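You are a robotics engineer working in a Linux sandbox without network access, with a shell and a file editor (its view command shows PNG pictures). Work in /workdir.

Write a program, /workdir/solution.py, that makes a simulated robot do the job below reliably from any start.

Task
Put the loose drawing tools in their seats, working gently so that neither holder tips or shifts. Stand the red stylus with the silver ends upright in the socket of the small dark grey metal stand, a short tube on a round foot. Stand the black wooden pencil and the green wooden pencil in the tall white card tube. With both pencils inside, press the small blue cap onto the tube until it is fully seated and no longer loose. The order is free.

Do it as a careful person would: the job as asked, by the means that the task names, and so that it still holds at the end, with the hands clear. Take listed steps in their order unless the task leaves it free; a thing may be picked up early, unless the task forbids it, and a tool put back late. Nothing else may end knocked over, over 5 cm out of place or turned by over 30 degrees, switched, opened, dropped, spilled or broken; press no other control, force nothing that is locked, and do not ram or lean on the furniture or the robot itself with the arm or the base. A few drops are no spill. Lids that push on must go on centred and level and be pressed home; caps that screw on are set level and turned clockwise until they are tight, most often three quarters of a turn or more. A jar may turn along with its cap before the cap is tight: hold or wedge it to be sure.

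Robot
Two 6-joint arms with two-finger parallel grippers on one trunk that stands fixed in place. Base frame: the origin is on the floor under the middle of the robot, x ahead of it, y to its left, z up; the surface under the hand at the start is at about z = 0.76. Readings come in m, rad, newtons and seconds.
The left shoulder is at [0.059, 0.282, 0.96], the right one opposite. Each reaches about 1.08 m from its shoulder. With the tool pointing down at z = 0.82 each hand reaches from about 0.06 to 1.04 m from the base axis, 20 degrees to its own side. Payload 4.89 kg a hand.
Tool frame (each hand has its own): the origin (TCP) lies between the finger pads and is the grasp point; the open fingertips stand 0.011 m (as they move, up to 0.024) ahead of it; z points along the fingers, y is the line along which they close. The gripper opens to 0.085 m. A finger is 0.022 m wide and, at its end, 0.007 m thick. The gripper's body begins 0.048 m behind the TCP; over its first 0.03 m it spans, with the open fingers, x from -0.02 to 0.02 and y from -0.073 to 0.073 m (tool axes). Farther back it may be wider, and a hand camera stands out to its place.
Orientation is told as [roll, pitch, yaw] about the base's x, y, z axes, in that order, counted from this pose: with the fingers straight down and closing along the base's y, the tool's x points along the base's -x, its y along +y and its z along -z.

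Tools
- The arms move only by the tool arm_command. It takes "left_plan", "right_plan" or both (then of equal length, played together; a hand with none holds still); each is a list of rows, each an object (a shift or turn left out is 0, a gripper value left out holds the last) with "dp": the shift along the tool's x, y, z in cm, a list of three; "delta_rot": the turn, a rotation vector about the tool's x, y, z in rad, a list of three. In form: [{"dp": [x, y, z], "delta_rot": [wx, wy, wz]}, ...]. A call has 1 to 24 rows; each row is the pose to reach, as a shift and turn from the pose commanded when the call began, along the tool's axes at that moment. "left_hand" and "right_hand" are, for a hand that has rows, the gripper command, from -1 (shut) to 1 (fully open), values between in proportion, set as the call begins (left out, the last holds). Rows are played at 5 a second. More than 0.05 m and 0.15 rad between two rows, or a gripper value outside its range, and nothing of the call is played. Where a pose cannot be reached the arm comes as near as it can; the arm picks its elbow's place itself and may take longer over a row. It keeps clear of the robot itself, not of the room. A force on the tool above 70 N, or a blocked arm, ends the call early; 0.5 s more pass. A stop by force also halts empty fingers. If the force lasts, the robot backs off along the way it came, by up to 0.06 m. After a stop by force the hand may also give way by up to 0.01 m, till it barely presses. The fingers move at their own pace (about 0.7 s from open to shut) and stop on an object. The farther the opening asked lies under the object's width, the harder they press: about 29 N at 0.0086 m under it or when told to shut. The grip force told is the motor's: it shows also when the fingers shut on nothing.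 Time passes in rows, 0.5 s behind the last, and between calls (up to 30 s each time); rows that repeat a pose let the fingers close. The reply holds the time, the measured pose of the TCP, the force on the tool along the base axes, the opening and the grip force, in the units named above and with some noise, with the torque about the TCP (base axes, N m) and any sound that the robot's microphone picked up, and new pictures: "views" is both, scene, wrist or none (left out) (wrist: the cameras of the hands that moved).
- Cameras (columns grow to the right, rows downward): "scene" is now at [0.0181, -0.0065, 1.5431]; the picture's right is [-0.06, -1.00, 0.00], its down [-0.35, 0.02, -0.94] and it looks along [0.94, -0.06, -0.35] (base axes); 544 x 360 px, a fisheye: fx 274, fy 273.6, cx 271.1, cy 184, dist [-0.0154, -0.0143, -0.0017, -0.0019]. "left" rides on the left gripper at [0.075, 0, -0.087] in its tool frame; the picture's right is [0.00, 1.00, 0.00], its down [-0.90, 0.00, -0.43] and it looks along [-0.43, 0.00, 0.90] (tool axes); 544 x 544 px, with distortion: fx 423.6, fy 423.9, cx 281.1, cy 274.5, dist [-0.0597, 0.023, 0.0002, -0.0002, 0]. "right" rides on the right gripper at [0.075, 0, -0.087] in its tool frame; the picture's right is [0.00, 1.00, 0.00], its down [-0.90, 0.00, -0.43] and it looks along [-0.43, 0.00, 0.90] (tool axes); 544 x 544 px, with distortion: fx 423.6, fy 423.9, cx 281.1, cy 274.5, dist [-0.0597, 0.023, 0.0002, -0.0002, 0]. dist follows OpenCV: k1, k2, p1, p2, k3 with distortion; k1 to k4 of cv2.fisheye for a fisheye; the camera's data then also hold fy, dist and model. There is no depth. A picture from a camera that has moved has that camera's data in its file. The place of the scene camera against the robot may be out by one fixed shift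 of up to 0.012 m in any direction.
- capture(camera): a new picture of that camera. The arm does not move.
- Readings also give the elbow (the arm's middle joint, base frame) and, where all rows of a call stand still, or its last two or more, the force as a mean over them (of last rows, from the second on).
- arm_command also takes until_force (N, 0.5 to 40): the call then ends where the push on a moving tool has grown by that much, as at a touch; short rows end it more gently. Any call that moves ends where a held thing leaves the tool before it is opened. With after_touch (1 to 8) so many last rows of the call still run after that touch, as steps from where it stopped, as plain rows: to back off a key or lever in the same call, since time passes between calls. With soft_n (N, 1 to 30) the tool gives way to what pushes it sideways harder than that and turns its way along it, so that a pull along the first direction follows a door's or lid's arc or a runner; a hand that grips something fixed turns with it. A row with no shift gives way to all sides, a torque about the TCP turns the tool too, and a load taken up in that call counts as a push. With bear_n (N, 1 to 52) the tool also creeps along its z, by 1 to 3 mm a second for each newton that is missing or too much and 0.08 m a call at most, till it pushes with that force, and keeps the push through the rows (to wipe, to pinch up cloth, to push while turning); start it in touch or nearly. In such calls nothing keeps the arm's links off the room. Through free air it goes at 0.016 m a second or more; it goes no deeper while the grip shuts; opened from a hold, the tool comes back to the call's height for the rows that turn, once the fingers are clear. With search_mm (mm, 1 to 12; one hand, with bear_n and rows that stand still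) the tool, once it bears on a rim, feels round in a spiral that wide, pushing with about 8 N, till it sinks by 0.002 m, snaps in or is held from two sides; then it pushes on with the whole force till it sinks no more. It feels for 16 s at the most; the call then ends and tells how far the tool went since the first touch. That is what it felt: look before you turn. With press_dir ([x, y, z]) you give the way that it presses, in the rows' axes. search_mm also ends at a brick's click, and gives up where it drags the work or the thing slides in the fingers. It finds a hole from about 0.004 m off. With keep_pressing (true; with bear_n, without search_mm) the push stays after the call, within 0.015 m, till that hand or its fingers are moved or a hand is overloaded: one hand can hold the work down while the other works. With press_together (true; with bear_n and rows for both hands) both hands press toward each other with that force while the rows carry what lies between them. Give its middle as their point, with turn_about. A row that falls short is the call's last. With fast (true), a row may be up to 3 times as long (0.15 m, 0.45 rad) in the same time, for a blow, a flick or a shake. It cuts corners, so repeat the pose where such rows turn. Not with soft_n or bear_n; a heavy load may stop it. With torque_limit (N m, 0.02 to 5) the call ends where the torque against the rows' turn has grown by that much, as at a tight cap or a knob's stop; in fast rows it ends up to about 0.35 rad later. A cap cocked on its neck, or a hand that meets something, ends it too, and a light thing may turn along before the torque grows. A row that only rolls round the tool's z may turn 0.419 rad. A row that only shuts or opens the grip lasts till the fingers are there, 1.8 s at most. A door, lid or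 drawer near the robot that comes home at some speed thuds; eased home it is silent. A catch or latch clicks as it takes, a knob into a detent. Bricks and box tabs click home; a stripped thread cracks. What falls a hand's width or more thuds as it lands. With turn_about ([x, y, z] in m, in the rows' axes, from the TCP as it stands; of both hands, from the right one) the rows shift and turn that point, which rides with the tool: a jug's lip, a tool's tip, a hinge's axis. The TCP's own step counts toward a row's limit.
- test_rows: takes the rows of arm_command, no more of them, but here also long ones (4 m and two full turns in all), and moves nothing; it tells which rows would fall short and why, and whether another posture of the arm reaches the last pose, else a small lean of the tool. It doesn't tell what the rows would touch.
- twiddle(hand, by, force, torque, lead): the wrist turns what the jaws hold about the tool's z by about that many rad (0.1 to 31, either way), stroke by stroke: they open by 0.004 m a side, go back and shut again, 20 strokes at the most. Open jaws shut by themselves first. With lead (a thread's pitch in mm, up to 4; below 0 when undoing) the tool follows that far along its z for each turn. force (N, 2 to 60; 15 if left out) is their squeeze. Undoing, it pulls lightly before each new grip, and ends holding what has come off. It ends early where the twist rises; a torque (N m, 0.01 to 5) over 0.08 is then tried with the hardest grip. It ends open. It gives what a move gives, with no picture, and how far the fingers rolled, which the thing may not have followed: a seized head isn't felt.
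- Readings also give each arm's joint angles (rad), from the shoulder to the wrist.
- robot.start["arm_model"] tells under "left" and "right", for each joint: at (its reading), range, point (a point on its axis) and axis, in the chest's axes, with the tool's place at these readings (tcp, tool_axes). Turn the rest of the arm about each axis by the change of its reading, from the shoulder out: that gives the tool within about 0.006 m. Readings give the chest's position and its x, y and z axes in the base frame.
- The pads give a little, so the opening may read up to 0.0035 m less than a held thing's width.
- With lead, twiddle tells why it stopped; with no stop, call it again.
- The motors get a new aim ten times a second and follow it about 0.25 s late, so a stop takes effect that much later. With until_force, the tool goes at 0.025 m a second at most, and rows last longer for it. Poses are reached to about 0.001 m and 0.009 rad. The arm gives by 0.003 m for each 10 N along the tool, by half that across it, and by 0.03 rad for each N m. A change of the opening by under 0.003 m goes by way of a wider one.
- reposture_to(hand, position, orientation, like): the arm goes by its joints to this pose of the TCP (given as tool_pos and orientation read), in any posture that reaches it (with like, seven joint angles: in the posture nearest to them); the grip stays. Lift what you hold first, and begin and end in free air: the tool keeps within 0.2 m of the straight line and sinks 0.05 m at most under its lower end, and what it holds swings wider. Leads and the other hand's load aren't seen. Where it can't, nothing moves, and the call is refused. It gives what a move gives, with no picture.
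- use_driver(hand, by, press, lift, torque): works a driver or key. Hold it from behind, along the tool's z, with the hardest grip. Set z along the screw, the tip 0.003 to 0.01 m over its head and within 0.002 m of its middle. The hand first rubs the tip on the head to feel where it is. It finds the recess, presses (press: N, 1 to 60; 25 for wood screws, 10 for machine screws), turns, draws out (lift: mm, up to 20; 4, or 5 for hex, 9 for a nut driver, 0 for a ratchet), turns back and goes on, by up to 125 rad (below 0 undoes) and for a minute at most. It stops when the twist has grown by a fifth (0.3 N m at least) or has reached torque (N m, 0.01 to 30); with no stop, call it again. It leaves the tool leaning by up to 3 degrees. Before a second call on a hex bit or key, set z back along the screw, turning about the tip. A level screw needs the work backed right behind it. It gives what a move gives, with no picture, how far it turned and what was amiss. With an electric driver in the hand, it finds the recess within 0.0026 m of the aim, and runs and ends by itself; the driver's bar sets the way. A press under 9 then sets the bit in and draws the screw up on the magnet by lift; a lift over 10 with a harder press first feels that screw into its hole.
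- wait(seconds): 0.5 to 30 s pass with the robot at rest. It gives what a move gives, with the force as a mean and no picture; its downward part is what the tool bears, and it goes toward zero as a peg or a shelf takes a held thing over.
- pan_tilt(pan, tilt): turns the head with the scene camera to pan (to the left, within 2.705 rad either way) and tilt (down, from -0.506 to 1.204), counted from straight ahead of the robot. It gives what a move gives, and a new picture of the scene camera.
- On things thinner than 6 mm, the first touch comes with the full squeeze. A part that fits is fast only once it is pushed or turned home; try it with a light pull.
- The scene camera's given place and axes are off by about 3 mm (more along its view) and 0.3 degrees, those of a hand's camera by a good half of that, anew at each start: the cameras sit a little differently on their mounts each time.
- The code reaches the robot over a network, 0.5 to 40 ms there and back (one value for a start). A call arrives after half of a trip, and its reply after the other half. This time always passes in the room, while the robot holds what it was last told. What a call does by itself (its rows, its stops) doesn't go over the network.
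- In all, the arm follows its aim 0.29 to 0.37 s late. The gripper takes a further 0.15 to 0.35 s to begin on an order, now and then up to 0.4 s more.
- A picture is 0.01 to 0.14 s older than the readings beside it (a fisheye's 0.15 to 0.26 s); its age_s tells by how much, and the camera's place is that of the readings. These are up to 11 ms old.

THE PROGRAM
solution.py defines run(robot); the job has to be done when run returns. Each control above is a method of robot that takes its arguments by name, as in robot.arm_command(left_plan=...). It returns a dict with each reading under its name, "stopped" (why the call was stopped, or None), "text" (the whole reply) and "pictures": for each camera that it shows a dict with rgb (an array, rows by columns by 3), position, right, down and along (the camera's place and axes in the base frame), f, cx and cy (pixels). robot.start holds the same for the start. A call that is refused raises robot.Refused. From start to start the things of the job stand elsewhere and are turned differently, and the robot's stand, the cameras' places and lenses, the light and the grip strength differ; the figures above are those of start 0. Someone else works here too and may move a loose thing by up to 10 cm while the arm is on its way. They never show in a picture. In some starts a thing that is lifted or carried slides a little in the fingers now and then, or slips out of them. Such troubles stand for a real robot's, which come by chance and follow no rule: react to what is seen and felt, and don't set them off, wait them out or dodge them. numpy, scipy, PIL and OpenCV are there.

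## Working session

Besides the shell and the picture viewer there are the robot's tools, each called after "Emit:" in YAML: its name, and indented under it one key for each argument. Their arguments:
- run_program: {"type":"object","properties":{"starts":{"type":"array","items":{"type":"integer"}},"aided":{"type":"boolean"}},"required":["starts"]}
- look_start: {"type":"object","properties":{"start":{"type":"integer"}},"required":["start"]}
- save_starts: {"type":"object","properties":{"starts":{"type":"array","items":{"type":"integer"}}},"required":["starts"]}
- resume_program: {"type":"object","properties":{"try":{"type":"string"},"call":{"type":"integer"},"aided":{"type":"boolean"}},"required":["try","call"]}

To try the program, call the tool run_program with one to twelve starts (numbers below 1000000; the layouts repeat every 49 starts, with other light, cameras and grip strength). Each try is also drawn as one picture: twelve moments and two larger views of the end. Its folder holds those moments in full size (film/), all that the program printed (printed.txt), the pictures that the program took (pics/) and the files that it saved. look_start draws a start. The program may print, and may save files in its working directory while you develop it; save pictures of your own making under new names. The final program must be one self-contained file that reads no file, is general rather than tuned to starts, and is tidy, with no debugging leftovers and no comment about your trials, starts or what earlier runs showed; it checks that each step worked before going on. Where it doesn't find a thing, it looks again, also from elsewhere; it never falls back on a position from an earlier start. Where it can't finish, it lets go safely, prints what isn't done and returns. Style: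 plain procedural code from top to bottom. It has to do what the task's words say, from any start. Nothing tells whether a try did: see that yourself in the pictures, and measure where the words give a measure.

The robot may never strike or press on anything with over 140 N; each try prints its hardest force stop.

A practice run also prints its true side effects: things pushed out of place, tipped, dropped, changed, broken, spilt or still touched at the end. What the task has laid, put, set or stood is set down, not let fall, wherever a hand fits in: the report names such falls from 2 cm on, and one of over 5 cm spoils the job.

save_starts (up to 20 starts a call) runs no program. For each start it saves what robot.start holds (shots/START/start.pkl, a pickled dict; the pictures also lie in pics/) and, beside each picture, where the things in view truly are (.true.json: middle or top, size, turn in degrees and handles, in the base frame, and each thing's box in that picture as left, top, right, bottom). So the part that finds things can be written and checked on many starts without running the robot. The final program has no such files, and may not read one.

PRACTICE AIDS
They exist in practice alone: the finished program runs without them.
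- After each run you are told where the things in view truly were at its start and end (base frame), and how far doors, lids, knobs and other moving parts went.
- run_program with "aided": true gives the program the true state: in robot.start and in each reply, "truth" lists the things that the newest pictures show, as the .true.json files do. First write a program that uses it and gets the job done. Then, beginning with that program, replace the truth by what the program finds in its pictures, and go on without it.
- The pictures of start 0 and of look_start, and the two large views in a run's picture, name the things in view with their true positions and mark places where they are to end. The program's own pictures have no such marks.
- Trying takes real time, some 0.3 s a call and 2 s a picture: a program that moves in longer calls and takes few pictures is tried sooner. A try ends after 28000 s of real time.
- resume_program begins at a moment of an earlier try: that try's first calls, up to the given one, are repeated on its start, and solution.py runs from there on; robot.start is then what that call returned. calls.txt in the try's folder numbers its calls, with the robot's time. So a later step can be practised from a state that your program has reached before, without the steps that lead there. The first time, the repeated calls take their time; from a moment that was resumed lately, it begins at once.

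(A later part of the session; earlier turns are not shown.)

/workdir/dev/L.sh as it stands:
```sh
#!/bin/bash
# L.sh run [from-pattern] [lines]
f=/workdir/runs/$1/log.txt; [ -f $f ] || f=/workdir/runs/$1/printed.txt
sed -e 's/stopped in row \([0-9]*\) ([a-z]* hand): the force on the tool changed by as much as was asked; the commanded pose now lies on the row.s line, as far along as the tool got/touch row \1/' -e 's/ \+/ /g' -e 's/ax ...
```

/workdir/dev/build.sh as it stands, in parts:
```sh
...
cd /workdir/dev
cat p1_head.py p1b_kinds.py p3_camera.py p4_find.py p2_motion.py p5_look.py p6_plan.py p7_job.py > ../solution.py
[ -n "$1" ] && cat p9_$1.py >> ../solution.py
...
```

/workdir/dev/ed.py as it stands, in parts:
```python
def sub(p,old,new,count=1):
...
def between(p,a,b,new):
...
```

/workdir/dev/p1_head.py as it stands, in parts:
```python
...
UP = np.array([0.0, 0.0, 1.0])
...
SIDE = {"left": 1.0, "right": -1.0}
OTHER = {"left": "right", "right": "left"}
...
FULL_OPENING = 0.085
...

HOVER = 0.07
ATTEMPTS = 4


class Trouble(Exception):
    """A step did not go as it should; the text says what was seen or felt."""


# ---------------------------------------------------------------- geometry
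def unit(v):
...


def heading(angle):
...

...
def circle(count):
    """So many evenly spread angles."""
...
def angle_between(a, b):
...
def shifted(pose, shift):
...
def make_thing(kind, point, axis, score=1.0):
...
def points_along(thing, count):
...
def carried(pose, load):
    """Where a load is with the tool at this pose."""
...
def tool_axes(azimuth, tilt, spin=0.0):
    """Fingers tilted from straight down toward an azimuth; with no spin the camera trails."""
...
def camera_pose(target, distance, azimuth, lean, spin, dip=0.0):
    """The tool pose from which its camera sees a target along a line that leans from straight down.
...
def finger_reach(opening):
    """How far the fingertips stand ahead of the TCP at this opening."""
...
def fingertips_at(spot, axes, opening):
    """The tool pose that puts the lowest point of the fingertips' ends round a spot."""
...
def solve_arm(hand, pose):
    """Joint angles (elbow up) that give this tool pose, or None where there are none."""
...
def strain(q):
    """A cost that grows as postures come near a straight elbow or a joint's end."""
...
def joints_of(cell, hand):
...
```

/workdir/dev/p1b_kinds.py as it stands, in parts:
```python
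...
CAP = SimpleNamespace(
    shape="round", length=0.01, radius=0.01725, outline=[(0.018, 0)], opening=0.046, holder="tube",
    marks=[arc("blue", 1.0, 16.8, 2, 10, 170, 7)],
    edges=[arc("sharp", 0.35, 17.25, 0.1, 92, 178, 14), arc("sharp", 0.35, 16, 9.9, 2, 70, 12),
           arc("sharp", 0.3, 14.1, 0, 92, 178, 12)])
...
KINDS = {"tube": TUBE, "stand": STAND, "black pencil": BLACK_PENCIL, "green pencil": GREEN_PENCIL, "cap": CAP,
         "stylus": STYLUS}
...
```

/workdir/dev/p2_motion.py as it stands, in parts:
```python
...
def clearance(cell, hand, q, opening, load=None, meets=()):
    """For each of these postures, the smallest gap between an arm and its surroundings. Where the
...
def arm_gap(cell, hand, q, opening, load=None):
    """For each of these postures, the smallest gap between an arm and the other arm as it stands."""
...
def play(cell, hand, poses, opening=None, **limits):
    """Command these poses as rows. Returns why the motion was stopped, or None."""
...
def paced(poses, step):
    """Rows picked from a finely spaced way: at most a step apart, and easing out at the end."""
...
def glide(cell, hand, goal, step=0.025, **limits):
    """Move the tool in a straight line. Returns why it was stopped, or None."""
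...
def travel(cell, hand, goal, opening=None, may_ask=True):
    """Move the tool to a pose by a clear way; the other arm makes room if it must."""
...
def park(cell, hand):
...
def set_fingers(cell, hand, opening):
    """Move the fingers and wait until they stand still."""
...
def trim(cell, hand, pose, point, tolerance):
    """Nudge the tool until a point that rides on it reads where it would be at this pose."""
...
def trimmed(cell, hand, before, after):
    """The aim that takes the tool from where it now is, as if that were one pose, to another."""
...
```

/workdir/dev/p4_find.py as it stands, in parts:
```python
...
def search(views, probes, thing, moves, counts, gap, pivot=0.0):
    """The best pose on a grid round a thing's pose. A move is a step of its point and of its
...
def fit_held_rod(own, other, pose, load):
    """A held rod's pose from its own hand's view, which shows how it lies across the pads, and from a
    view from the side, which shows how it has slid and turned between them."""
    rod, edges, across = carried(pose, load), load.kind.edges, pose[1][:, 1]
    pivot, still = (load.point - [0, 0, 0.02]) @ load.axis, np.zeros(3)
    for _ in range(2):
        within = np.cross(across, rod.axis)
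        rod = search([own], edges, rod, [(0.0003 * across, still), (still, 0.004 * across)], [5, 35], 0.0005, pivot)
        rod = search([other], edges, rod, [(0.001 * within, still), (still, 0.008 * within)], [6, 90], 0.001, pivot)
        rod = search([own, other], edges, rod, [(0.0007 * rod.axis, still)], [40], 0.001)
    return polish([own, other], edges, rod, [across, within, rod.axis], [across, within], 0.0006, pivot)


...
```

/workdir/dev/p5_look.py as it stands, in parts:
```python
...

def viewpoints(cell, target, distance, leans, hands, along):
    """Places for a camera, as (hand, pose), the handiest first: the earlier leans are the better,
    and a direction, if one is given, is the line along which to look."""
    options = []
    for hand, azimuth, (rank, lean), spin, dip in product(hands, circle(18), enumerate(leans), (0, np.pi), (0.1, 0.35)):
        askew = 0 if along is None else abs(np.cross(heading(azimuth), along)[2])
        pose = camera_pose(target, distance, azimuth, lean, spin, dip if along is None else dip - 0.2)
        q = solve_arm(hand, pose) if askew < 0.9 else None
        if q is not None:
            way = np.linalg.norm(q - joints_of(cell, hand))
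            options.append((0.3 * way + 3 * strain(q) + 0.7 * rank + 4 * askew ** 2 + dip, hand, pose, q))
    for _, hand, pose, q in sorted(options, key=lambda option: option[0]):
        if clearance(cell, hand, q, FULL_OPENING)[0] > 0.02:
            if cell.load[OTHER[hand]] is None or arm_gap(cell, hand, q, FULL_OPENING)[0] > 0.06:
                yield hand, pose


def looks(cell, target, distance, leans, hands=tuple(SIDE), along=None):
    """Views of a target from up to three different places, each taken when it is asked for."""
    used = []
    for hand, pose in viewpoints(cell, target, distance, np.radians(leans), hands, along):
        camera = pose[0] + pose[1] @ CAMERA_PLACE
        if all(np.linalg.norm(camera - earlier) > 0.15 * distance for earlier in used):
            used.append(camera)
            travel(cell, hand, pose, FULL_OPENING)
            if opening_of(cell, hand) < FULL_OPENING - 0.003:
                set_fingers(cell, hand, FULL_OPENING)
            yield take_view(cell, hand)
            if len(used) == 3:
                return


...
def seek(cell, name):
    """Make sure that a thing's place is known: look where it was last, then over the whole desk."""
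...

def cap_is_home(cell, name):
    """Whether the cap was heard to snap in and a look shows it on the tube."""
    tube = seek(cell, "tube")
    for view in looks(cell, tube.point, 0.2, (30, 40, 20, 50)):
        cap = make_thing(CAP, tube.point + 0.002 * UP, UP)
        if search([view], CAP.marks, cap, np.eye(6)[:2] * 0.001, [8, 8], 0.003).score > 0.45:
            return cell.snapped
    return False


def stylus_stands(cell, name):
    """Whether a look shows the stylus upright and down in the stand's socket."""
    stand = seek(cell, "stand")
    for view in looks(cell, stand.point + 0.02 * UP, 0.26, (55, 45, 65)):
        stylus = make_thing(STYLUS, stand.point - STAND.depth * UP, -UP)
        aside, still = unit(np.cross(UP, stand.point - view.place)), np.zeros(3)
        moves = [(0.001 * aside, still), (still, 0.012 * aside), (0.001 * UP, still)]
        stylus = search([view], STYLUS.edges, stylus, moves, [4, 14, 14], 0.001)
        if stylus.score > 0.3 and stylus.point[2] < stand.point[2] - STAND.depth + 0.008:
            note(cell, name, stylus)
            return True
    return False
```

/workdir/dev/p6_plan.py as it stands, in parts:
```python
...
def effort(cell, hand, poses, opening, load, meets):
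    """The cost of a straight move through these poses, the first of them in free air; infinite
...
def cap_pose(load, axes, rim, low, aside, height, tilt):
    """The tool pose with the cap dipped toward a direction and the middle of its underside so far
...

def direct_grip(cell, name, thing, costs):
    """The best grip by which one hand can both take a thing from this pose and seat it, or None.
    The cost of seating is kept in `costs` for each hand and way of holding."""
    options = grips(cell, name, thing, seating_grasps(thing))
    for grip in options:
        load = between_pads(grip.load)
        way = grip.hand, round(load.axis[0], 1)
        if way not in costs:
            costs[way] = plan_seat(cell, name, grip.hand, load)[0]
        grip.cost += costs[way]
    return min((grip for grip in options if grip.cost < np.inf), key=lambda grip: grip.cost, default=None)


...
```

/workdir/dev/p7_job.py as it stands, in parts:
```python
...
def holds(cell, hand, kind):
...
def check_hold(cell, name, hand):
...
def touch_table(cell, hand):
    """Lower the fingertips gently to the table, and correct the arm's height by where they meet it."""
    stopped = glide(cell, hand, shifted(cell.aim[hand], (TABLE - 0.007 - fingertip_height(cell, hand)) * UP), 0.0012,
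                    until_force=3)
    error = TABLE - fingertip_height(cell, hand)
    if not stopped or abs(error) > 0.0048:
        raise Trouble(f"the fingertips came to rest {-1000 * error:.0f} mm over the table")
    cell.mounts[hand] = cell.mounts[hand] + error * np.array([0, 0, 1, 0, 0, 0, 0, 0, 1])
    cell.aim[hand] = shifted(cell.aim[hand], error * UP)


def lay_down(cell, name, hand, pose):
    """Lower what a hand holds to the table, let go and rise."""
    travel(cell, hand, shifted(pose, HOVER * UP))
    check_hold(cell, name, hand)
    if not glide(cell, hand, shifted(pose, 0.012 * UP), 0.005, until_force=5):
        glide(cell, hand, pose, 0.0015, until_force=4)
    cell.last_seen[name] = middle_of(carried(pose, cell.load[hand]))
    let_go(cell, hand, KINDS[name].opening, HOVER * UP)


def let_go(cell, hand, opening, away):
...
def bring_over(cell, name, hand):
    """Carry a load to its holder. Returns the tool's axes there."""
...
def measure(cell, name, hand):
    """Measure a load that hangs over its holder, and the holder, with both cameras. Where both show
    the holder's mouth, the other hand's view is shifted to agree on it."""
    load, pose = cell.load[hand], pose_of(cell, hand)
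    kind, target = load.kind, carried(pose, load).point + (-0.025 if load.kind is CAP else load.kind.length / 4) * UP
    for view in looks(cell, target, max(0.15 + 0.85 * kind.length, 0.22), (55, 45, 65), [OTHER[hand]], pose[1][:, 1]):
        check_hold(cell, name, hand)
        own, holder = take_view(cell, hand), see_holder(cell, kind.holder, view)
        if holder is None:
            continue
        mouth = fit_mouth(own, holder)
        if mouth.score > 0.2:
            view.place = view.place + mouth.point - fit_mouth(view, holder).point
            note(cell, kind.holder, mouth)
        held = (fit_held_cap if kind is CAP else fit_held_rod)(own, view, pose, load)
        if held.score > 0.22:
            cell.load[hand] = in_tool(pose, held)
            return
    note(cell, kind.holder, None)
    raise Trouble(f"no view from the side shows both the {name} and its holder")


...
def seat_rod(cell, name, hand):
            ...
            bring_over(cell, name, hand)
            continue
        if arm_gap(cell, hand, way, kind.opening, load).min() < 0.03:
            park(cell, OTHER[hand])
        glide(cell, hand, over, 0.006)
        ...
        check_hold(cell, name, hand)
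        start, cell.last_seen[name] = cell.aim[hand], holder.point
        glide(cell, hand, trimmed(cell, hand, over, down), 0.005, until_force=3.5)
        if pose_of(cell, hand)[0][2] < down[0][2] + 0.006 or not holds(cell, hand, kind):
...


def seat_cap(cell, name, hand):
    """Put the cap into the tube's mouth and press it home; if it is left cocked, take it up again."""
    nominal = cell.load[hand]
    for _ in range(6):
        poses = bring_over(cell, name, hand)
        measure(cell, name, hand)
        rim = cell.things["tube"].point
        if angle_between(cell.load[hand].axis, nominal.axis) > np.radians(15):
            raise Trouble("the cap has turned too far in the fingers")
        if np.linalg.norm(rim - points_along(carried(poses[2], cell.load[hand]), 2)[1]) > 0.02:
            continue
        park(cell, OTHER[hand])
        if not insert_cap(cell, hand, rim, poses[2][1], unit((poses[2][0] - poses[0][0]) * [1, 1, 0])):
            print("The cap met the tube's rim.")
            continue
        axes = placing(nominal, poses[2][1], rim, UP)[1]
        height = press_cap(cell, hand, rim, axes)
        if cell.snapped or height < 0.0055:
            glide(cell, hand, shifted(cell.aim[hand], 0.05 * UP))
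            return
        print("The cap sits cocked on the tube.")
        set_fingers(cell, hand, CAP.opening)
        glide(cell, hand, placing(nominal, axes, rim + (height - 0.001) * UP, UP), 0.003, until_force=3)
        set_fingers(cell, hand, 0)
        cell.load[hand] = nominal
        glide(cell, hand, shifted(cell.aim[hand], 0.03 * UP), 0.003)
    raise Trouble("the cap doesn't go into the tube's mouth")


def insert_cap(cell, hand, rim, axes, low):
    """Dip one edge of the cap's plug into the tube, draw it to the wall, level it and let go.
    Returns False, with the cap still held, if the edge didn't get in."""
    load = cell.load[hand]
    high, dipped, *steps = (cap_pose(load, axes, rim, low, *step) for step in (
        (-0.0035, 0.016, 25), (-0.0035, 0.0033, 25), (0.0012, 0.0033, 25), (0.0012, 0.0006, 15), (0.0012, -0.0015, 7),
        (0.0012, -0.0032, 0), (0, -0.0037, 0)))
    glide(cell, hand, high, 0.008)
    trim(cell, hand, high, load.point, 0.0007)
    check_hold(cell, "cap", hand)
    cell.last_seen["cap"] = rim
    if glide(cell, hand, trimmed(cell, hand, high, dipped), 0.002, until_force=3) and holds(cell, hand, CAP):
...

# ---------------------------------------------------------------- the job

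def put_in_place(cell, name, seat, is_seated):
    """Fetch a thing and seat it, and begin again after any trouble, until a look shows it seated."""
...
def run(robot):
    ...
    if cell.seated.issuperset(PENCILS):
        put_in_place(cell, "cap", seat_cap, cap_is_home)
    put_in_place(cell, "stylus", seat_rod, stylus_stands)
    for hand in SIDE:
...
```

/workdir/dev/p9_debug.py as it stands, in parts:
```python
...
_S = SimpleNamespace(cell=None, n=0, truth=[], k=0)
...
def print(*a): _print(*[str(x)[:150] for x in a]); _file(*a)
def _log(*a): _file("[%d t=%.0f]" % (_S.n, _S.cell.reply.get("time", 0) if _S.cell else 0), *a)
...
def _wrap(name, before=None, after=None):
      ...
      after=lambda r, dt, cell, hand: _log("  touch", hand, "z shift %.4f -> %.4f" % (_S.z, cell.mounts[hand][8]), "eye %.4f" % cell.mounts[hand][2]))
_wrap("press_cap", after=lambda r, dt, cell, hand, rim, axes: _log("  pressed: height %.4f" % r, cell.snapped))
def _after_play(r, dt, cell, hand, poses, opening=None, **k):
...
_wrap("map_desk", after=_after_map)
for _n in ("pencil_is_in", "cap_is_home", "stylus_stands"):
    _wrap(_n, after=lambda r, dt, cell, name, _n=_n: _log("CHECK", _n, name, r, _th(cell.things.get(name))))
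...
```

View /workdir/viz/a.png

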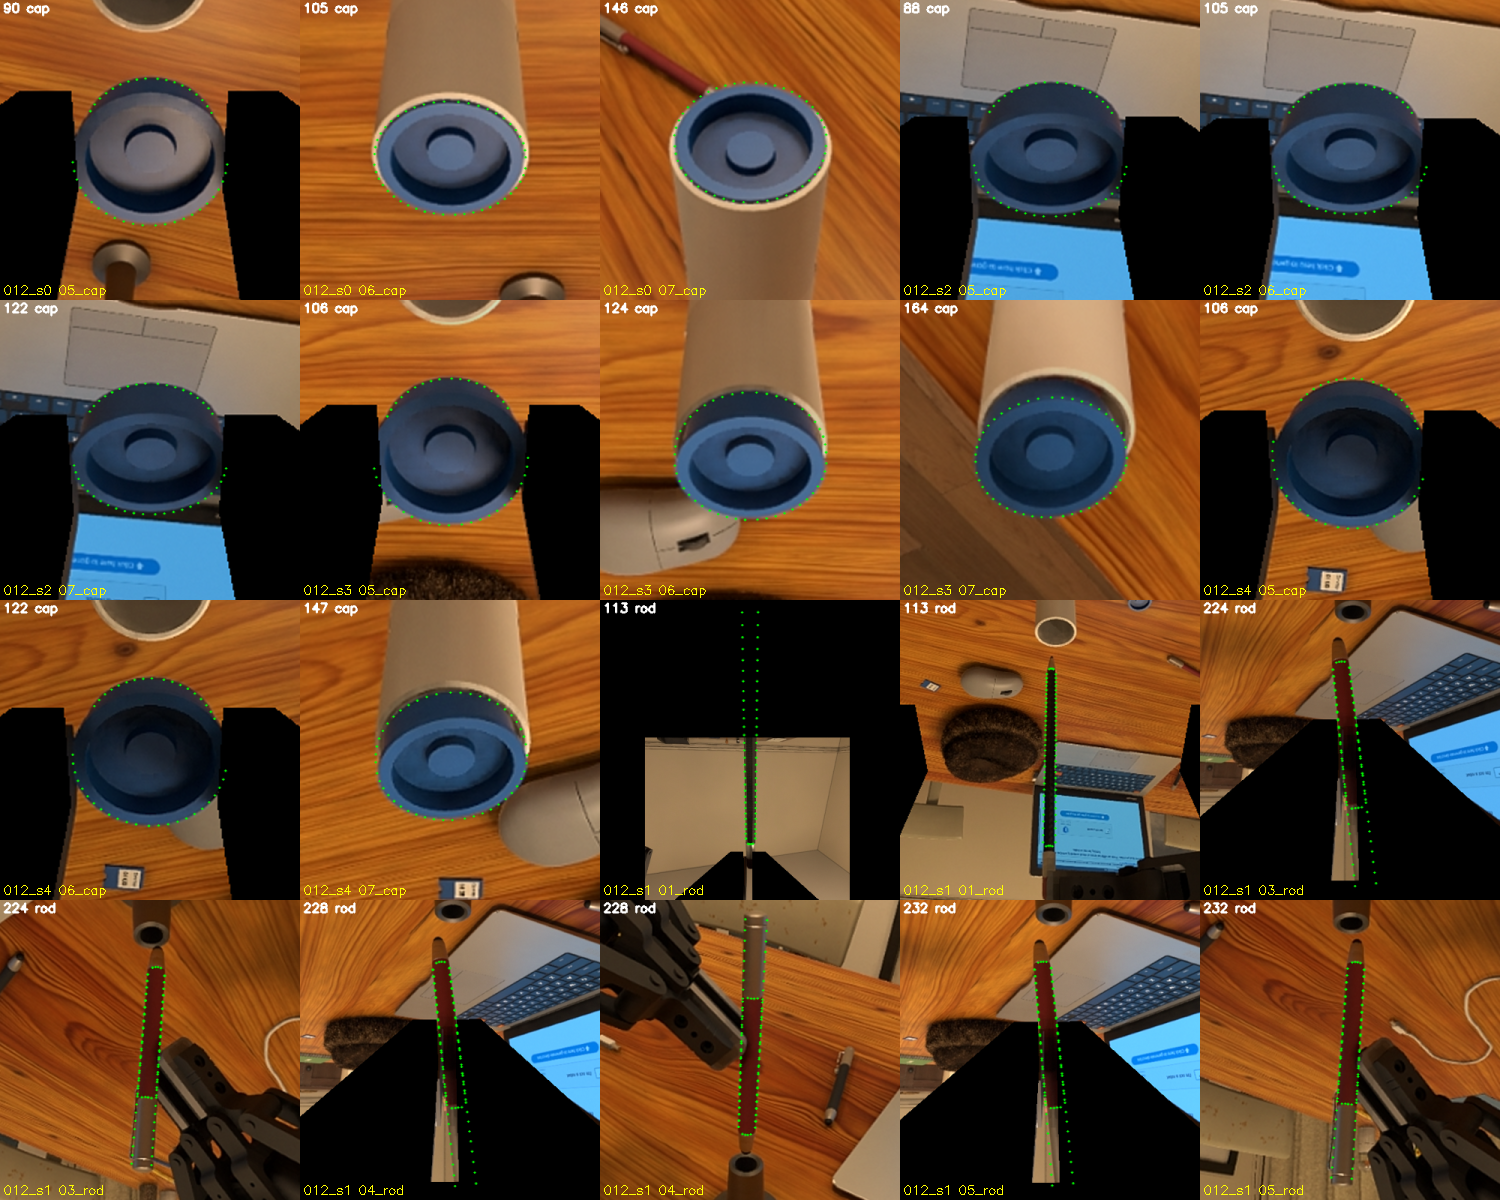

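```bash
cd /workdir; python3 dev/sheet.py viz/a.png 4 400 runs/013_start2/dbg_03_rod.png runs/013_start2/dbg_04_rod.png
```

```text
(no output)
```

View /workdir/viz/a.png

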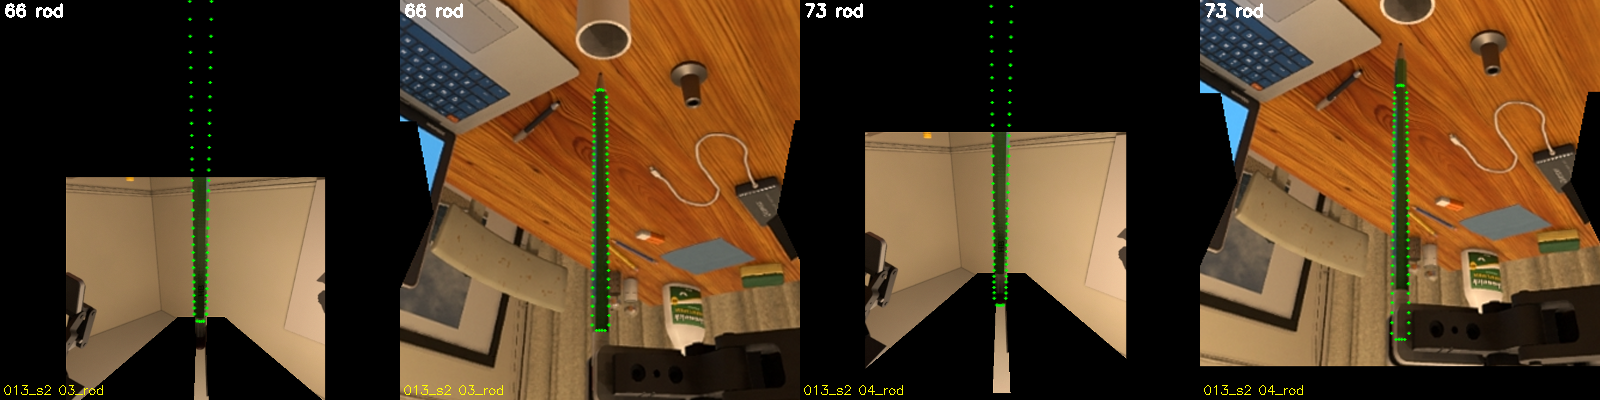

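```bash
cd /workdir/dev; rm -f p1b_tmp.py; cat ed.py; python3 - <<'E'
from ed import *
sub('p1_head.py','HOVER = 0.07\nATTEMPTS = 4','''HOVER = 0.07
ATTEMPTS = 4

# Forces in newtons: a touch that stands out from the sensor's noise, what the cap's plug may take to
# enter the tube, and the most that the cap is pressed with at each try.
TOUCH = 5
PLUG_FORCE = 9
PRESS_FORCES = (15, 15, 18, 22)''')
sub('p4_find.py','rod = search([own, other], edges, rod, [(0.0007 * rod.axis, still)], [40], 0.001)','rod = search([other], edges, rod, [(0.0007 * rod.axis, still)], [40], 0.0015)')
sub('p7_job.py','''0.0012,
                    until_force=3)''','''0.0012,
                    until_force=TOUCH)''')
sub('p7_job.py','0.005, until_force=5):\n        glide(cell, hand, pose, 0.0015, until_force=4)','0.005, until_force=TOUCH):\n        glide(cell, hand, pose, 0.0015, until_force=TOUCH)')
sub('p7_job.py','0.005, until_force=3.5)','0.005, until_force=TOUCH)')
sub('p7_job.py','''    for view in looks(cell, target, max(0.15 + 0.85 * kind.length, 0.22), (55, 45, 65), [OTHER[hand]], pose[1][:, 1]):''',
'''    for view in looks(cell, target, max(0.15 + 0.85 * kind.length, 0.22), (55, 45, 65), [OTHER[hand]], pose[1][:, 1]):''')
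between('p7_job.py','def seat_cap(','# ---------------------------------------------------------------- the job','''def seat_cap(cell, name, hand):
    """Carry the cap to the tube, measure how it is held, and set it into the tube's mouth."""
    nominal = cell.load[hand]
    for _ in range(5):
        poses = bring_over(cell, name, hand)
        measure(cell, name, hand)
        rim = cell.things["tube"].point
        if angle_between(cell.load[hand].axis, nominal.axis) > np.radians(15):
            raise Trouble("the cap has turned too far in the fingers")
        if np.linalg.norm(rim - points_along(carried(poses[2], cell.load[hand]), 2)[1]) > 0.02:
            continue
        park(cell, OTHER[hand])
        if insert_cap(cell, hand, rim, poses[2][1], unit((poses[2][0] - poses[0][0]) * [1, 1, 0])):
            return
        print("The cap met the tube's rim.")
    raise Trouble("the cap doesn't go into the tube's mouth")


def insert_cap(cell, hand, rim, axes, low):
    """Dip one edge of the cap's plug into the tube, draw it to the wall, level it and let go.
    Returns False, with the cap still held, if the edge didn't get in."""
    load = cell.load[hand]
    high, dipped, *steps = (cap_pose(load, axes, rim, low, *step) for step in CAP_WAY)
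    glide(cell, hand, high, 0.008)
    trim(cell, hand, high, load.point, 0.0008)
    check_hold(cell, "cap", hand)
    cell.last_seen["cap"] = rim
    if glide(cell, hand, trimmed(cell, hand, high, dipped), 0.002, until_force=TOUCH) and holds(cell, hand, CAP):
        glide(cell, hand, shifted(cell.aim[hand], 0.03 * UP), 0.004)
        return False
    trim(cell, hand, dipped, load.point, 0.0008)
    way = [cell.aim[hand]] + [trimmed(cell, hand, dipped, step) for step in steps]
    play(cell, hand, paced(way, 0.0014), until_force=PLUG_FORCE)
    let_go(cell, hand, CAP.opening, 0.03 * UP)
    return True


def press_cap(cell, most):
    """Press on the cap with shut fingers, a millimetre at a time, until it snaps or the force is reached."""
    hand, pose = plan_press(cell)
    over = shifted(pose, 0.018 * UP)
    travel(cell, hand, shifted(pose, 0.045 * UP))
    set_fingers(cell, hand, 0)
    glide(cell, hand, over, 0.008)
    trim(cell, hand, over, finger_reach(0) * UP, 0.001)
    start = cell.aim[hand]
    glide(cell, hand, shifted(start, -0.02 * UP), 0.001, until_force=TOUCH)
    for _ in range(12):
        if cell.snapped or cell.reply[hand + "_force"][2] > most:
            break
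        play(cell, hand, [shifted(cell.aim[hand], -0.001 * UP)] * 2)
    glide(cell, hand, start, 0.003)
    glide(cell, hand, shifted(start, 0.04 * UP))


''')
sub('p1_head.py','HOVER = 0.07\n','''# The cap's way into the tube: how far the middle of its underside is from the mouth's middle toward the
# side that dips, how high over the rim, and its tilt in degrees.
CAP_WAY = [(-0.004, 0.016, 25), (-0.004, 0.0035, 25), (0.002, 0.0033, 25), (0.002, 0.0006, 15), (0.002, -0.0015, 7),
           (0.002, -0.003, 0), (0, -0.0042, 0)]

HOVER = 0.07
''')
sub('p6_plan.py','def direct_grip(','''def plan_press(cell):
    """The hand and its pose with the shut fingertips in the middle of the tube's mouth."""
    best = np.inf, None, None
    for hand, azimuth, tilt, spin in product(SIDE, circle(12), np.radians([0, 15, 30, 45]), (0, np.pi)):
        pose = fingertips_at(cell.things["tube"].point, tool_axes(azimuth, tilt, spin), 0)
        cost = effort(cell, hand, [shifted(pose, HOVER * UP), pose], 0, None, ["tube"])
        if cost < np.inf:
            cost += 4 * tilt + 0.3 * np.linalg.norm(solve_arm(hand, pose) - joints_of(cell, hand))
            best = min(best, (cost, hand, pose), key=lambda option: option[0])
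    if best[0] == np.inf:
        raise Trouble("no hand can press on the cap")
    return best[1:]


def direct_grip(''')
between('p5_look.py','def cap_is_home(','def stylus_stands(','''def cap_is_on(cell, name):
    """Whether a look shows the cap on the tube."""
    tube = seek(cell, "tube")
    for view in looks(cell, tube.point, 0.2, (30, 40, 20, 50)):
        cap = make_thing(CAP, tube.point + 0.003 * UP, UP)
        if search([view], CAP.marks, cap, np.eye(6)[:2] * 0.001, [8, 8], 0.003).score > 0.45:
            return True
    return False


''')
between('p5_look.py','def viewpoints(','def looks(','''def viewpoints(cell, target, distance, leans, hands, along):
    """Places for a camera, as (hand, pose), the handiest first: at this distance rather than farther
    off, with the earlier leans rather than the later, and looking along a line if one is given."""
    options = []
    for hand, azimuth, (rank, lean), spin, dip, farther in product(hands, circle(18), enumerate(leans), (0, np.pi),
                                                                   (0.1, 0.35), (0, 0.06, 0.12, 0.2)):
        askew = 0 if along is None else abs(np.cross(heading(azimuth), along)[2])
        pose = camera_pose(target, distance + farther, azimuth, lean, spin, dip if along is None else dip - 0.2)
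        q = solve_arm(hand, pose) if askew < 0.9 else None
        if q is not None:
            way = np.linalg.norm(q - joints_of(cell, hand))
            cost = 0.3 * way + 3 * strain(q) + 0.7 * rank + 4 * askew ** 2 + dip + 15 * farther
            options.append((cost, hand, pose, q))
    for _, hand, pose, q in sorted(options, key=lambda option: option[0]):
        if clearance(cell, hand, q, FULL_OPENING)[0] > 0.02:
            if cell.load[OTHER[hand]] is None or arm_gap(cell, hand, q, FULL_OPENING)[0] > 0.06:
                yield hand, pose


''')
sub('p7_job.py','''        put_in_place(cell, "cap", seat_cap, cap_is_home)
''','''        put_in_place(cell, "cap", seat_cap, cap_is_on)
    for most in PRESS_FORCES:
        if "cap" in cell.seated and not cell.snapped:
            press_cap(cell, most)
''')
sub('p9_debug.py','"cap_is_home"','"cap_is_on"')
sub('p9_debug.py','''_wrap("press_cap", after=lambda r, dt, cell, hand, rim, axes: _log("  pressed: height %.4f" % r, cell.snapped))''',
'''_wrap("press_cap", after=lambda r, dt, cell, most: _log("  pressed", most, cell.snapped))
class _P(_pickle.Pickler):
    def persistent_id(s, o):
        if isinstance(o, _Proxy): return "robot"
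        return next((n for n, v in KINDS.items() if v is o), None) if isinstance(o, SimpleNamespace) else None
def _dump(name, obj):
    import gzip
    with gzip.open(name, "wb", compresslevel=1) as f: _P(f).dump(obj)
def _undump(name, robot=None):
    import gzip
    u = _pickle.Unpickler(gzip.open(name)); u.persistent_load = lambda n: robot if n == "robot" else KINDS[n]
    return u.load()
def _state(tag, cell, *a):
    c = SimpleNamespace(**vars(cell)); c.reply = {k: v for k, v in cell.reply.items() if k != "pictures"}
    _dump("state_%d_%s.gz" % (_S.n, tag), (c, a))
def _resume(robot, name):
    cell, a = _undump(name, robot); cell.reply = robot.start; _S.cell = cell
    return cell, a
def _case(tag, own, other, *a):
    vs = [SimpleNamespace(**{**vars(v), "colours": v.colours.astype(np.float16)}) for v in (own, other)]
    _dump("case_%d_%s.gz" % (_S.n, tag), (vs, a, _S.truth))
_wrap("insert_cap", before=lambda cell, *a: _state("insert", cell, *a))
_wrap("put_in_place", before=lambda cell, name, *a: _state(name.split()[0], cell))
_wrap("fit_held_rod", before=lambda *a: _case("rod", *a))
_wrap("fit_held_cap", before=lambda *a: _case("cap", *a))''')
E
./build.sh debug; python3 -c "import sys; sys.path.insert(0,'/workdir'); import solution"
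```

```text
def sub(p,old,new,count=1):
    p='/workdir/dev/'+p; s=open(p).read()
    assert old in s,(p,old)
    open(p,'w').write(s.replace(old,new,count))
def between(p,a,b,new):
    p='/workdir/dev/'+p; s=open(p).read(); i=s.index(a); j=s.index(b,i) if b else len(s)
    open(p,'w').write(s[:i]+new+s[j:])
1481 ../solution.py
```

Emit:
run_program:
  starts: [4,5]
  aided: true

```text
start 4: the program ran to its end; ended at 395 s after 164 calls; force stops 0; side effects: none; picture: runs/016_start4/film.png
truly, at the start (base frame, m): stylus middle [0.938, -0.016, 0.765], turned 39.0 degrees; stylus stand top [0.863, 0.227, 0.768], turned -37.0 degrees; drawing pencil middle [0.645, 0.397, 0.764], turned -92.0 degrees; pencil tube top [0.651, -0.416, 0.764], turned -175.0 degrees; drawing pencil middle [0.761, 0.447, 0.764], turned -39.0 degrees; card tube middle [0.651, -0.416, 0.86], turned -175.0 degrees; blue cap middle [0.62, -0.25, 0.765], turned -90.0 degrees
truly, at the end (base frame, m): stylus middle [0.863, 0.226, 0.829], turned -39.0 degrees; stylus stand top [0.863, 0.227, 0.768], turned -37.0 degrees; pencil tube top [0.651, -0.417, 0.764], turned -174.0 degrees; card tube middle [0.651, -0.417, 0.86], turned -174.0 degrees; blue cap middle [0.651, -0.417, 0.957], turned -54.0 degrees
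truly, parts that move: trackpad slides from 0 (shut) to 1 (open) mm: -0 at the start, -0 to -0 on the way, -0 at the end; right arrow key slides from 0 (shut) to 1 (open) mm: -0 at the start, -0 to -0 on the way, -0 at the end; right shift key slides from 0 (shut) to 1 (open) mm: -0 at the start, -0 to -0 on the way, -0 at the end; enter key slides from 0 (shut) to 1 (open) mm: -0 at the start, -0 to -0 on the way, -0 at the end; backslash key slides from 0 (shut) to 1 (open) mm: -0 at the start, -0 to -0 on the way, -0 at the end; laptop lid turns from 0 (shut) to 105 (open) degrees: 95.7 at the start, 95.7 to 95.7 on the way, 95.7 at the end; backspace key slides from 0 (shut) to 1 (open) mm: -0 at the start, -0 to -0 on the way, -0 at the end; left alt key slides from 0 (shut) to 1 (open) mm: -0 at the start, -0 to -0 on the way, -0 at the end
Trouble with the cap: the right arm was stopped on its way: stopped in row 13 (right hand): the held thing left the tool; the commanded pose is now th
All four things are seated.

start 5: the program ran to its end; ended at 246 s after 85 calls; force stops 0; side effects: tube pencil is still touched; picture: runs/016_start5/film.png
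truly, at the start (base frame, m): stylus middle [0.821, 0.287, 0.765], turned -52.0 degrees; stylus stand top [0.935, -0.063, 0.768], turned -110.0 degrees; drawing pencil middle [0.892, 0.094, 0.764], turned -19.0 degrees; pencil tube top [0.986, -0.273, 0.764], turned -39.0 degrees; drawing pencil middle [0.819, 0.5, 0.764], turned 120.0 degrees; card tube middle [0.986, -0.273, 0.86], turned -39.0 degrees; blue cap middle [0.67, -0.25, 0.765], turned -90.0 degrees
truly, at the end (base frame, m): stylus middle [0.821, 0.287, 0.765], turned -52.0 degrees; stylus stand top [0.935, -0.063, 0.768], turned -110.0 degrees; drawing pencil middle [0.354, -0.653, 1.149], turned 146.0 degrees; pencil tube top [0.986, -0.273, 0.764], turned -39.0 degrees; drawing pencil middle [0.819, 0.5, 0.764], turned 120.0 degrees; card tube middle [0.986, -0.273, 0.86], turned -39.0 degrees
truly, parts that move: trackpad slides from 0 (shut) to 1 (open) mm: -0 at the start, -0 to -0 on the way, -0 at the end
Trouble with the black pencil: the fingers stand 0.2 mm apart: they don't hold the black pencil.
Trouble with the black pencil: the black pencil has slid too far in the fingers.
Trouble with the black pencil: there is no clear way for the right arm.
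Trouble with the black pencil: there is no clear way for the right arm.
Trouble with the black pencil: there is no clear way for the right arm.
Trouble with the green pencil: there is no clear way for the right arm.
Trouble with the green pencil: there is no clear way for the right arm.
Trouble with the green pencil: there is no clear way for the right arm.
Trouble with the green pencil: there is no clear way for the right arm.
Trouble with the green pencil: there is no clear way for the right arm.
Trouble with the stylus: there is no clear way for the right arm.
Trouble with the stylus: there is no clear way for the right arm.
Trouble with the stylus: there is no clear way for the right arm.
Trouble with the stylus: there is no clear way for the right arm.
Trouble with the stylus: there is no clear way for the right arm.
Not seated: black pencil, green pencil, cap, stylus.
```

```bash
cd /workdir/dev; ./L.sh 016_start4 "PICK cap" 42 | cut -c1-190; echo; ./L.sh 016_start5 "PICK" 60 | grep -v "truth drawing pencil \[0.819" | cut -c1-210; ls ../runs/016_start4 | tr '\n' ' '
```

```text
[76 t=214] PICK cap right [ 0.62 -0.2496 0.7893] z [ 0. 0. -1.] cost 0.01
[78 t=220] find cap pt [ 0.6199 -0.2499 0.77 ] sc 0.96 mid [ 0.6199 -0.2499 0.765 ] 0.0s
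 truth blue cap [0.62, -0.25, 0.765] yaw -90.0 tilt 0 [0.76, 0.77]
[81 t=224] stop: touch row 21 | heard: None right [0.6204, -0.2512, 0.7816] F [0.4, 0.8, 1.1] w 0.0464
[81 t=228] touch right z shift -0.0005 -> -0.0002 eye -0.0013
[85 t=236] picked w=0.0341 pt [-0.0003 -0. 0.0199] ax [ 0.002 0. -1. ] sc 1.00
[86 t=236] stop: stopped in row 13 (right hand): the held thing left the tool; the commanded pose is now the measured one | heard: thud right [0.655, -0.4186, 1.0633] F [-0.6, 0.9, 0.5] w 0.
Trouble with the cap: the right arm was stopped on its way: stopped in row 13 (right hand): the held thing left the tool; the commanded pose is now the measured one.
[88 t=242] CHECK cap_is_on cap True None
[95 t=252] stop: touch row 17 | heard: None right [0.6492, -0.4169, 0.9911] F [-0.4, 0.0, 1.9] w 0.0001
[109 t=274] pressed 15 False
[120 t=290] stop: None | heard: snap right [0.6505, -0.4176, 0.982] F [0.8, 0.2, 11.3] w 0.0001
[122 t=296] pressed 15 True
[122 t=296] PICK stylus right [ 0.9455 -0.0126 0.7872] z [ 0.27 0.21 -0.94] cost 1.21
[124 t=302] find stylus pt [ 0.8934 -0.0549 0.7645] ax [-0.77 -0.638 0. ] sc 0.82 mid [ 0.94 -0.0163 0.7645] 0.6s
 truth stylus [0.938, -0.016, 0.765] yaw 39.0 tilt 3 [0.76, 0.77]
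[127 t=306] stop: touch row 16 | heard: None right [0.9432, -0.0142, 0.7861] F [-0.1, 1.0, 1.2] w 0.0279
[127 t=310] touch right z shift -0.0002 -> -0.0003 eye -0.0014
[130 t=316] picked w=0.0093 pt [ 0.0683 -0. -0.0017] ax [ 0.94 -0. -0.342] sc 1.00
[130 t=316] LAY stylus right [ 0.6882 -0.0032 0.7872]
[133 t=327] let go at [0.6853 0.0008 0.7902] F [-0.7, -0.4, 0.0] w 0.0093
[136 t=332] SEEK stylus [ 0.6852 -0.0002 0.7654]
[138 t=335] find stylus pt [0.6393 0.0455 0.7645] ax [-0.708 0.706 0. ] sc 0.89 mid [0.6822 0.0028 0.7645] 1.5s
 truth stylus [0.684, 0.004, 0.765] yaw -45.0 tilt 3 [0.76, 0.77]
[138 t=335] PICK stylus right [ 0.6926 -0.0076 0.7856] z [-0.5 0.5 -0.71] cost 1.80
[140 t=339] find stylus pt [0.6399 0.0451 0.7645] ax [-0.704 0.71 0. ] sc 0.87 mid [0.6825 0.0021 0.7645] 0.5s
 truth stylus [0.684, 0.004, 0.765] yaw -45.0 tilt 3 [0.76, 0.77]
[143 t=343] stop: touch row 16 | heard: None right [0.6922, -0.0104, 0.7843] F [0.1, 0.3, 0.4] w 0.0281
[143 t=347] touch right z shift -0.0003 -> -0.0000 eye -0.0012
[146 t=353] picked w=0.0092 pt [0.0384 0. 0.0681] ax [0.701 0. 0.713] sc 1.00
[148 t=360] over [0.853 0.2094 0.9034] z [ 0.35 0.61 -0.71] w 0.0092
[151 t=364] find stand pt [0.8618 0.228 0.81 ] sc 0.90 mid [0.8618 0.228 0.785 ] 0.0s
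 truth stylus stand [0.863, 0.227, 0.785] yaw -37.0 tilt 0 [0.76, 0.81]
[151 t=364] mouth right pt [0.8628 0.2271 0.81 ] sc 0.54
[151 t=364] mouth left pt [0.8616 0.2281 0.81 ] sc 0.60
[151 t=364] held rod pt [0.8603 0.228 0.8278] ax [-0.011 0.008 -1. ] sc 0.61 mid [0.861 0.2275 0.8883] | load [ 0.0397 -0.0008 0.068 ] [0.701 0.003 0.713] was [0.0384 0. 0.0681] [0.701 0. 0.
 truth stylus [0.859, 0.228, 0.887] yaw -40.0 tilt 90 [0.826, 0.948]
[156 t=369] stop: touch row 16 | heard: None right [0.8533, 0.2092, 0.8457] F [0.1, 0.3, 0.9] w 0.0092
[156 t=373] let go at [0.8526 0.2107 0.8457] F [0.1, 0.3, 0.9] w 0.0092
[161 t=381] CHECK stylus_stands stylus True pt [0.862 0.2276 0.769 ] ax [-0.052 0.03 -0.998] sc 0.58
All four things are seated.
[164 t=395] end

[30 t=52] PICK black pencil left [0.892 0.0938 0.7849] z [ 0. 0. -1.] cost 0.55
[33 t=90] find black pencil pt [0.9743 0.0647 0.764 ] ax [ 0.943 -0.332 0. ] sc 0.73 mid [0.8931 0.0932 0.764 ] 0.8s
 truth drawing pencil [0.892, 0.094, 0.764] yaw -19.0 tilt 0 [0.76, 0.768]
[35 t=93] stop: touch row 13 | heard: None left [0.8898, 0.0934, 0.7838] F [-0.2, -0.1, 0.4] w 0.028
[35 t=96] touch left z shift 0.0029 -> -0.0004 eye -0.0005
[38 t=102] picked w=0.0074 pt [-0.0891 -0. 0.0201] ax [-1. -0. 0.002] sc 1.00
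[38 t=102] LAY black pencil left [ 0.687 -0.0034 0.7849]
[41 t=113] let go at [ 0.6864 -0.0032 0.7847] F [0.1, 1.2, -0.6] w 0.0074
[44 t=119] SEEK black pencil [ 0.687 -0.0003 0.7649]
[48 t=130] find black pencil None mid None 1.9s
 truth drawing pencil [0.686, -0.003, 0.764] yaw 90.0 tilt 0 [0.76, 0.768]
[52 t=143] find black pencil pt [0.6876 0.0831 0.764 ] ax [-0.002 1. 0. ] sc 0.62 mid [ 0.6877 -0.0029 0.764 ] 1.6s
 truth drawing pencil [0.686, -0.003, 0.764] yaw 90.0 tilt 0 [0.76, 0.768]
[52 t=143] PICK black pencil right [ 0.6879 -0.0839 0.7849] z [ 0. 0. -1.] cost 1.53
[57 t=158] find black pencil pt [0.6857 0.0838 0.764 ] ax [-0.01 1. 0. ] sc 0.58 mid [ 0.6866 -0.0022 0.764 ] 0.7s
 truth drawing pencil [0.686, -0.003, 0.764] yaw 90.0 tilt 0 [0.76, 0.768]
[60 t=162] stop: touch row 15 | heard: None right [0.6867, -0.0822, 0.784] F [0.2, -1.1, 0.5] w 0.0276
[60 t=165] touch right z shift -0.0004 -> -0.0005 eye 0.0044
Trouble with the black pencil: the fingers stand 0.2 mm apart: they don't hold the black pencil.
[65 t=173] SEEK black pencil [ 0.6877 -0.0029 0.764 ]
[67 t=177] find black pencil pt [0.6254 0.0604 0.764 ] ax [-0.027 1. 0. ] sc 0.75 mid [ 0.6277 -0.0256 0.764 ] 1.7s
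 truth drawing pencil [0.626, -0.027, 0.764] yaw 91.0 tilt 72 [0.759, 0.769]
[67 t=177] PICK black pencil right [ 0.6299 -0.1065 0.7849] z [ 0. 0. -1.] cost 1.53
[69 t=181] find black pencil pt [0.6245 0.0599 0.764 ] ax [-0.031 1. 0. ] sc 0.68 mid [ 0.6271 -0.0261 0.764 ] 0.7s
 truth drawing pencil [0.626, -0.027, 0.764] yaw 91.0 tilt 72 [0.759, 0.769]
[72 t=185] stop: touch row 14 | heard: None right [0.6299, -0.1055, 0.7838] F [0.2, -0.8, -0.1] w 0.0283
[72 t=189] touch right z shift -0.0005 -> -0.0004 eye 0.0045
[75 t=194] picked w=0.0075 pt [ 0.1664 -0. 0.0199] ax [ 1. -0. 0.] sc 1.00
[77 t=201] over [ 0.9702 -0.2827 1.1564] z [ 0.87 0.5 -0. ] w 0.0075
[81 t=211] find tube pt [ 0.9868 -0.2715 0.96 ] sc 0.77 mid [ 0.9868 -0.2715 0.86 ] 0.1s
 truth card tube [0.986, -0.273, 0.86] yaw -39.0 tilt 0 [0.76, 0.96]
[81 t=211] mouth right pt [ 0.9868 -0.2715 0.96 ] sc 0.00
[81 t=211] held rod pt [ 1.0499 -0.2352 1.0008] ax [ 0.382 0.234 -0.894] sc 0.59 mid [ 1.017 -0.2553 1.0777] | load [0.1559 0.0029 0.0933] [0.892 0.017 0.452] was [ 0.1664 -0. 0.0199] [ 1. -0. 0.] 0.3s
 truth drawing pencil [1.016, -0.256, 1.078] yaw 29.0 tilt 98 [0.999, 1.157]
Trouble with the black pencil: the black pencil has slid too far in the fingers.
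[81 t=211] LAY black pencil right [ 0.687 -0.0804 0.7839]
Trouble with the black pencil: there is no clear way for the right arm.
[83 t=222] LAY black pencil right [ 0.687 -0.0804 0.7839]
Trouble with the black pencil: there is no clear way for the right arm.
[83 t=222] LAY black pencil right [ 0.687 -0.0804 0.7839]
Trouble with the black pencil: there is no clear way for the right arm.
[83 t=222] LAY green pencil right [ 0.687 -0.0804 0.7839]
Trouble with the green pencil: there is no clear way for the right arm.
[83 t=222] LAY green pencil right [ 0.687 -0.0804 0.7839]
Trouble with the green pencil: there is no clear way for the right arm.
[83 t=222] LAY green pencil right [ 0.687 -0.0804 0.7839]
Trouble with the green pencil: there is no clear way for the right arm.
[83 t=222] LAY green pencil right [ 0.687 -0.0804 0.7839]
Trouble with the green pencil: there is no clear way for the right arm.
[83 t=222] LAY green pencil right [ 0.687 -0.0804 0.7839]
Trouble with the green pencil: there is no clear way for the right arm.
[83 t=222] LAY stylus right [ 0.687 -0.1059 0.7844]
Trouble with the stylus: there is no clear way for the right arm.
calls.txt case_151_rod.gz case_43_rod.gz case_66_rod.gz dbg_01_rod.png dbg_02_erasers.png dbg_03_rod.png dbg_04_erasers.png dbg_05_rod.png dbg_map30.png film film.png log.txt moves.txt pics printed.txt solution.py state_0_black.gz state_122_stylus.gz state_53_green.gz state_76_cap.gz 
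```

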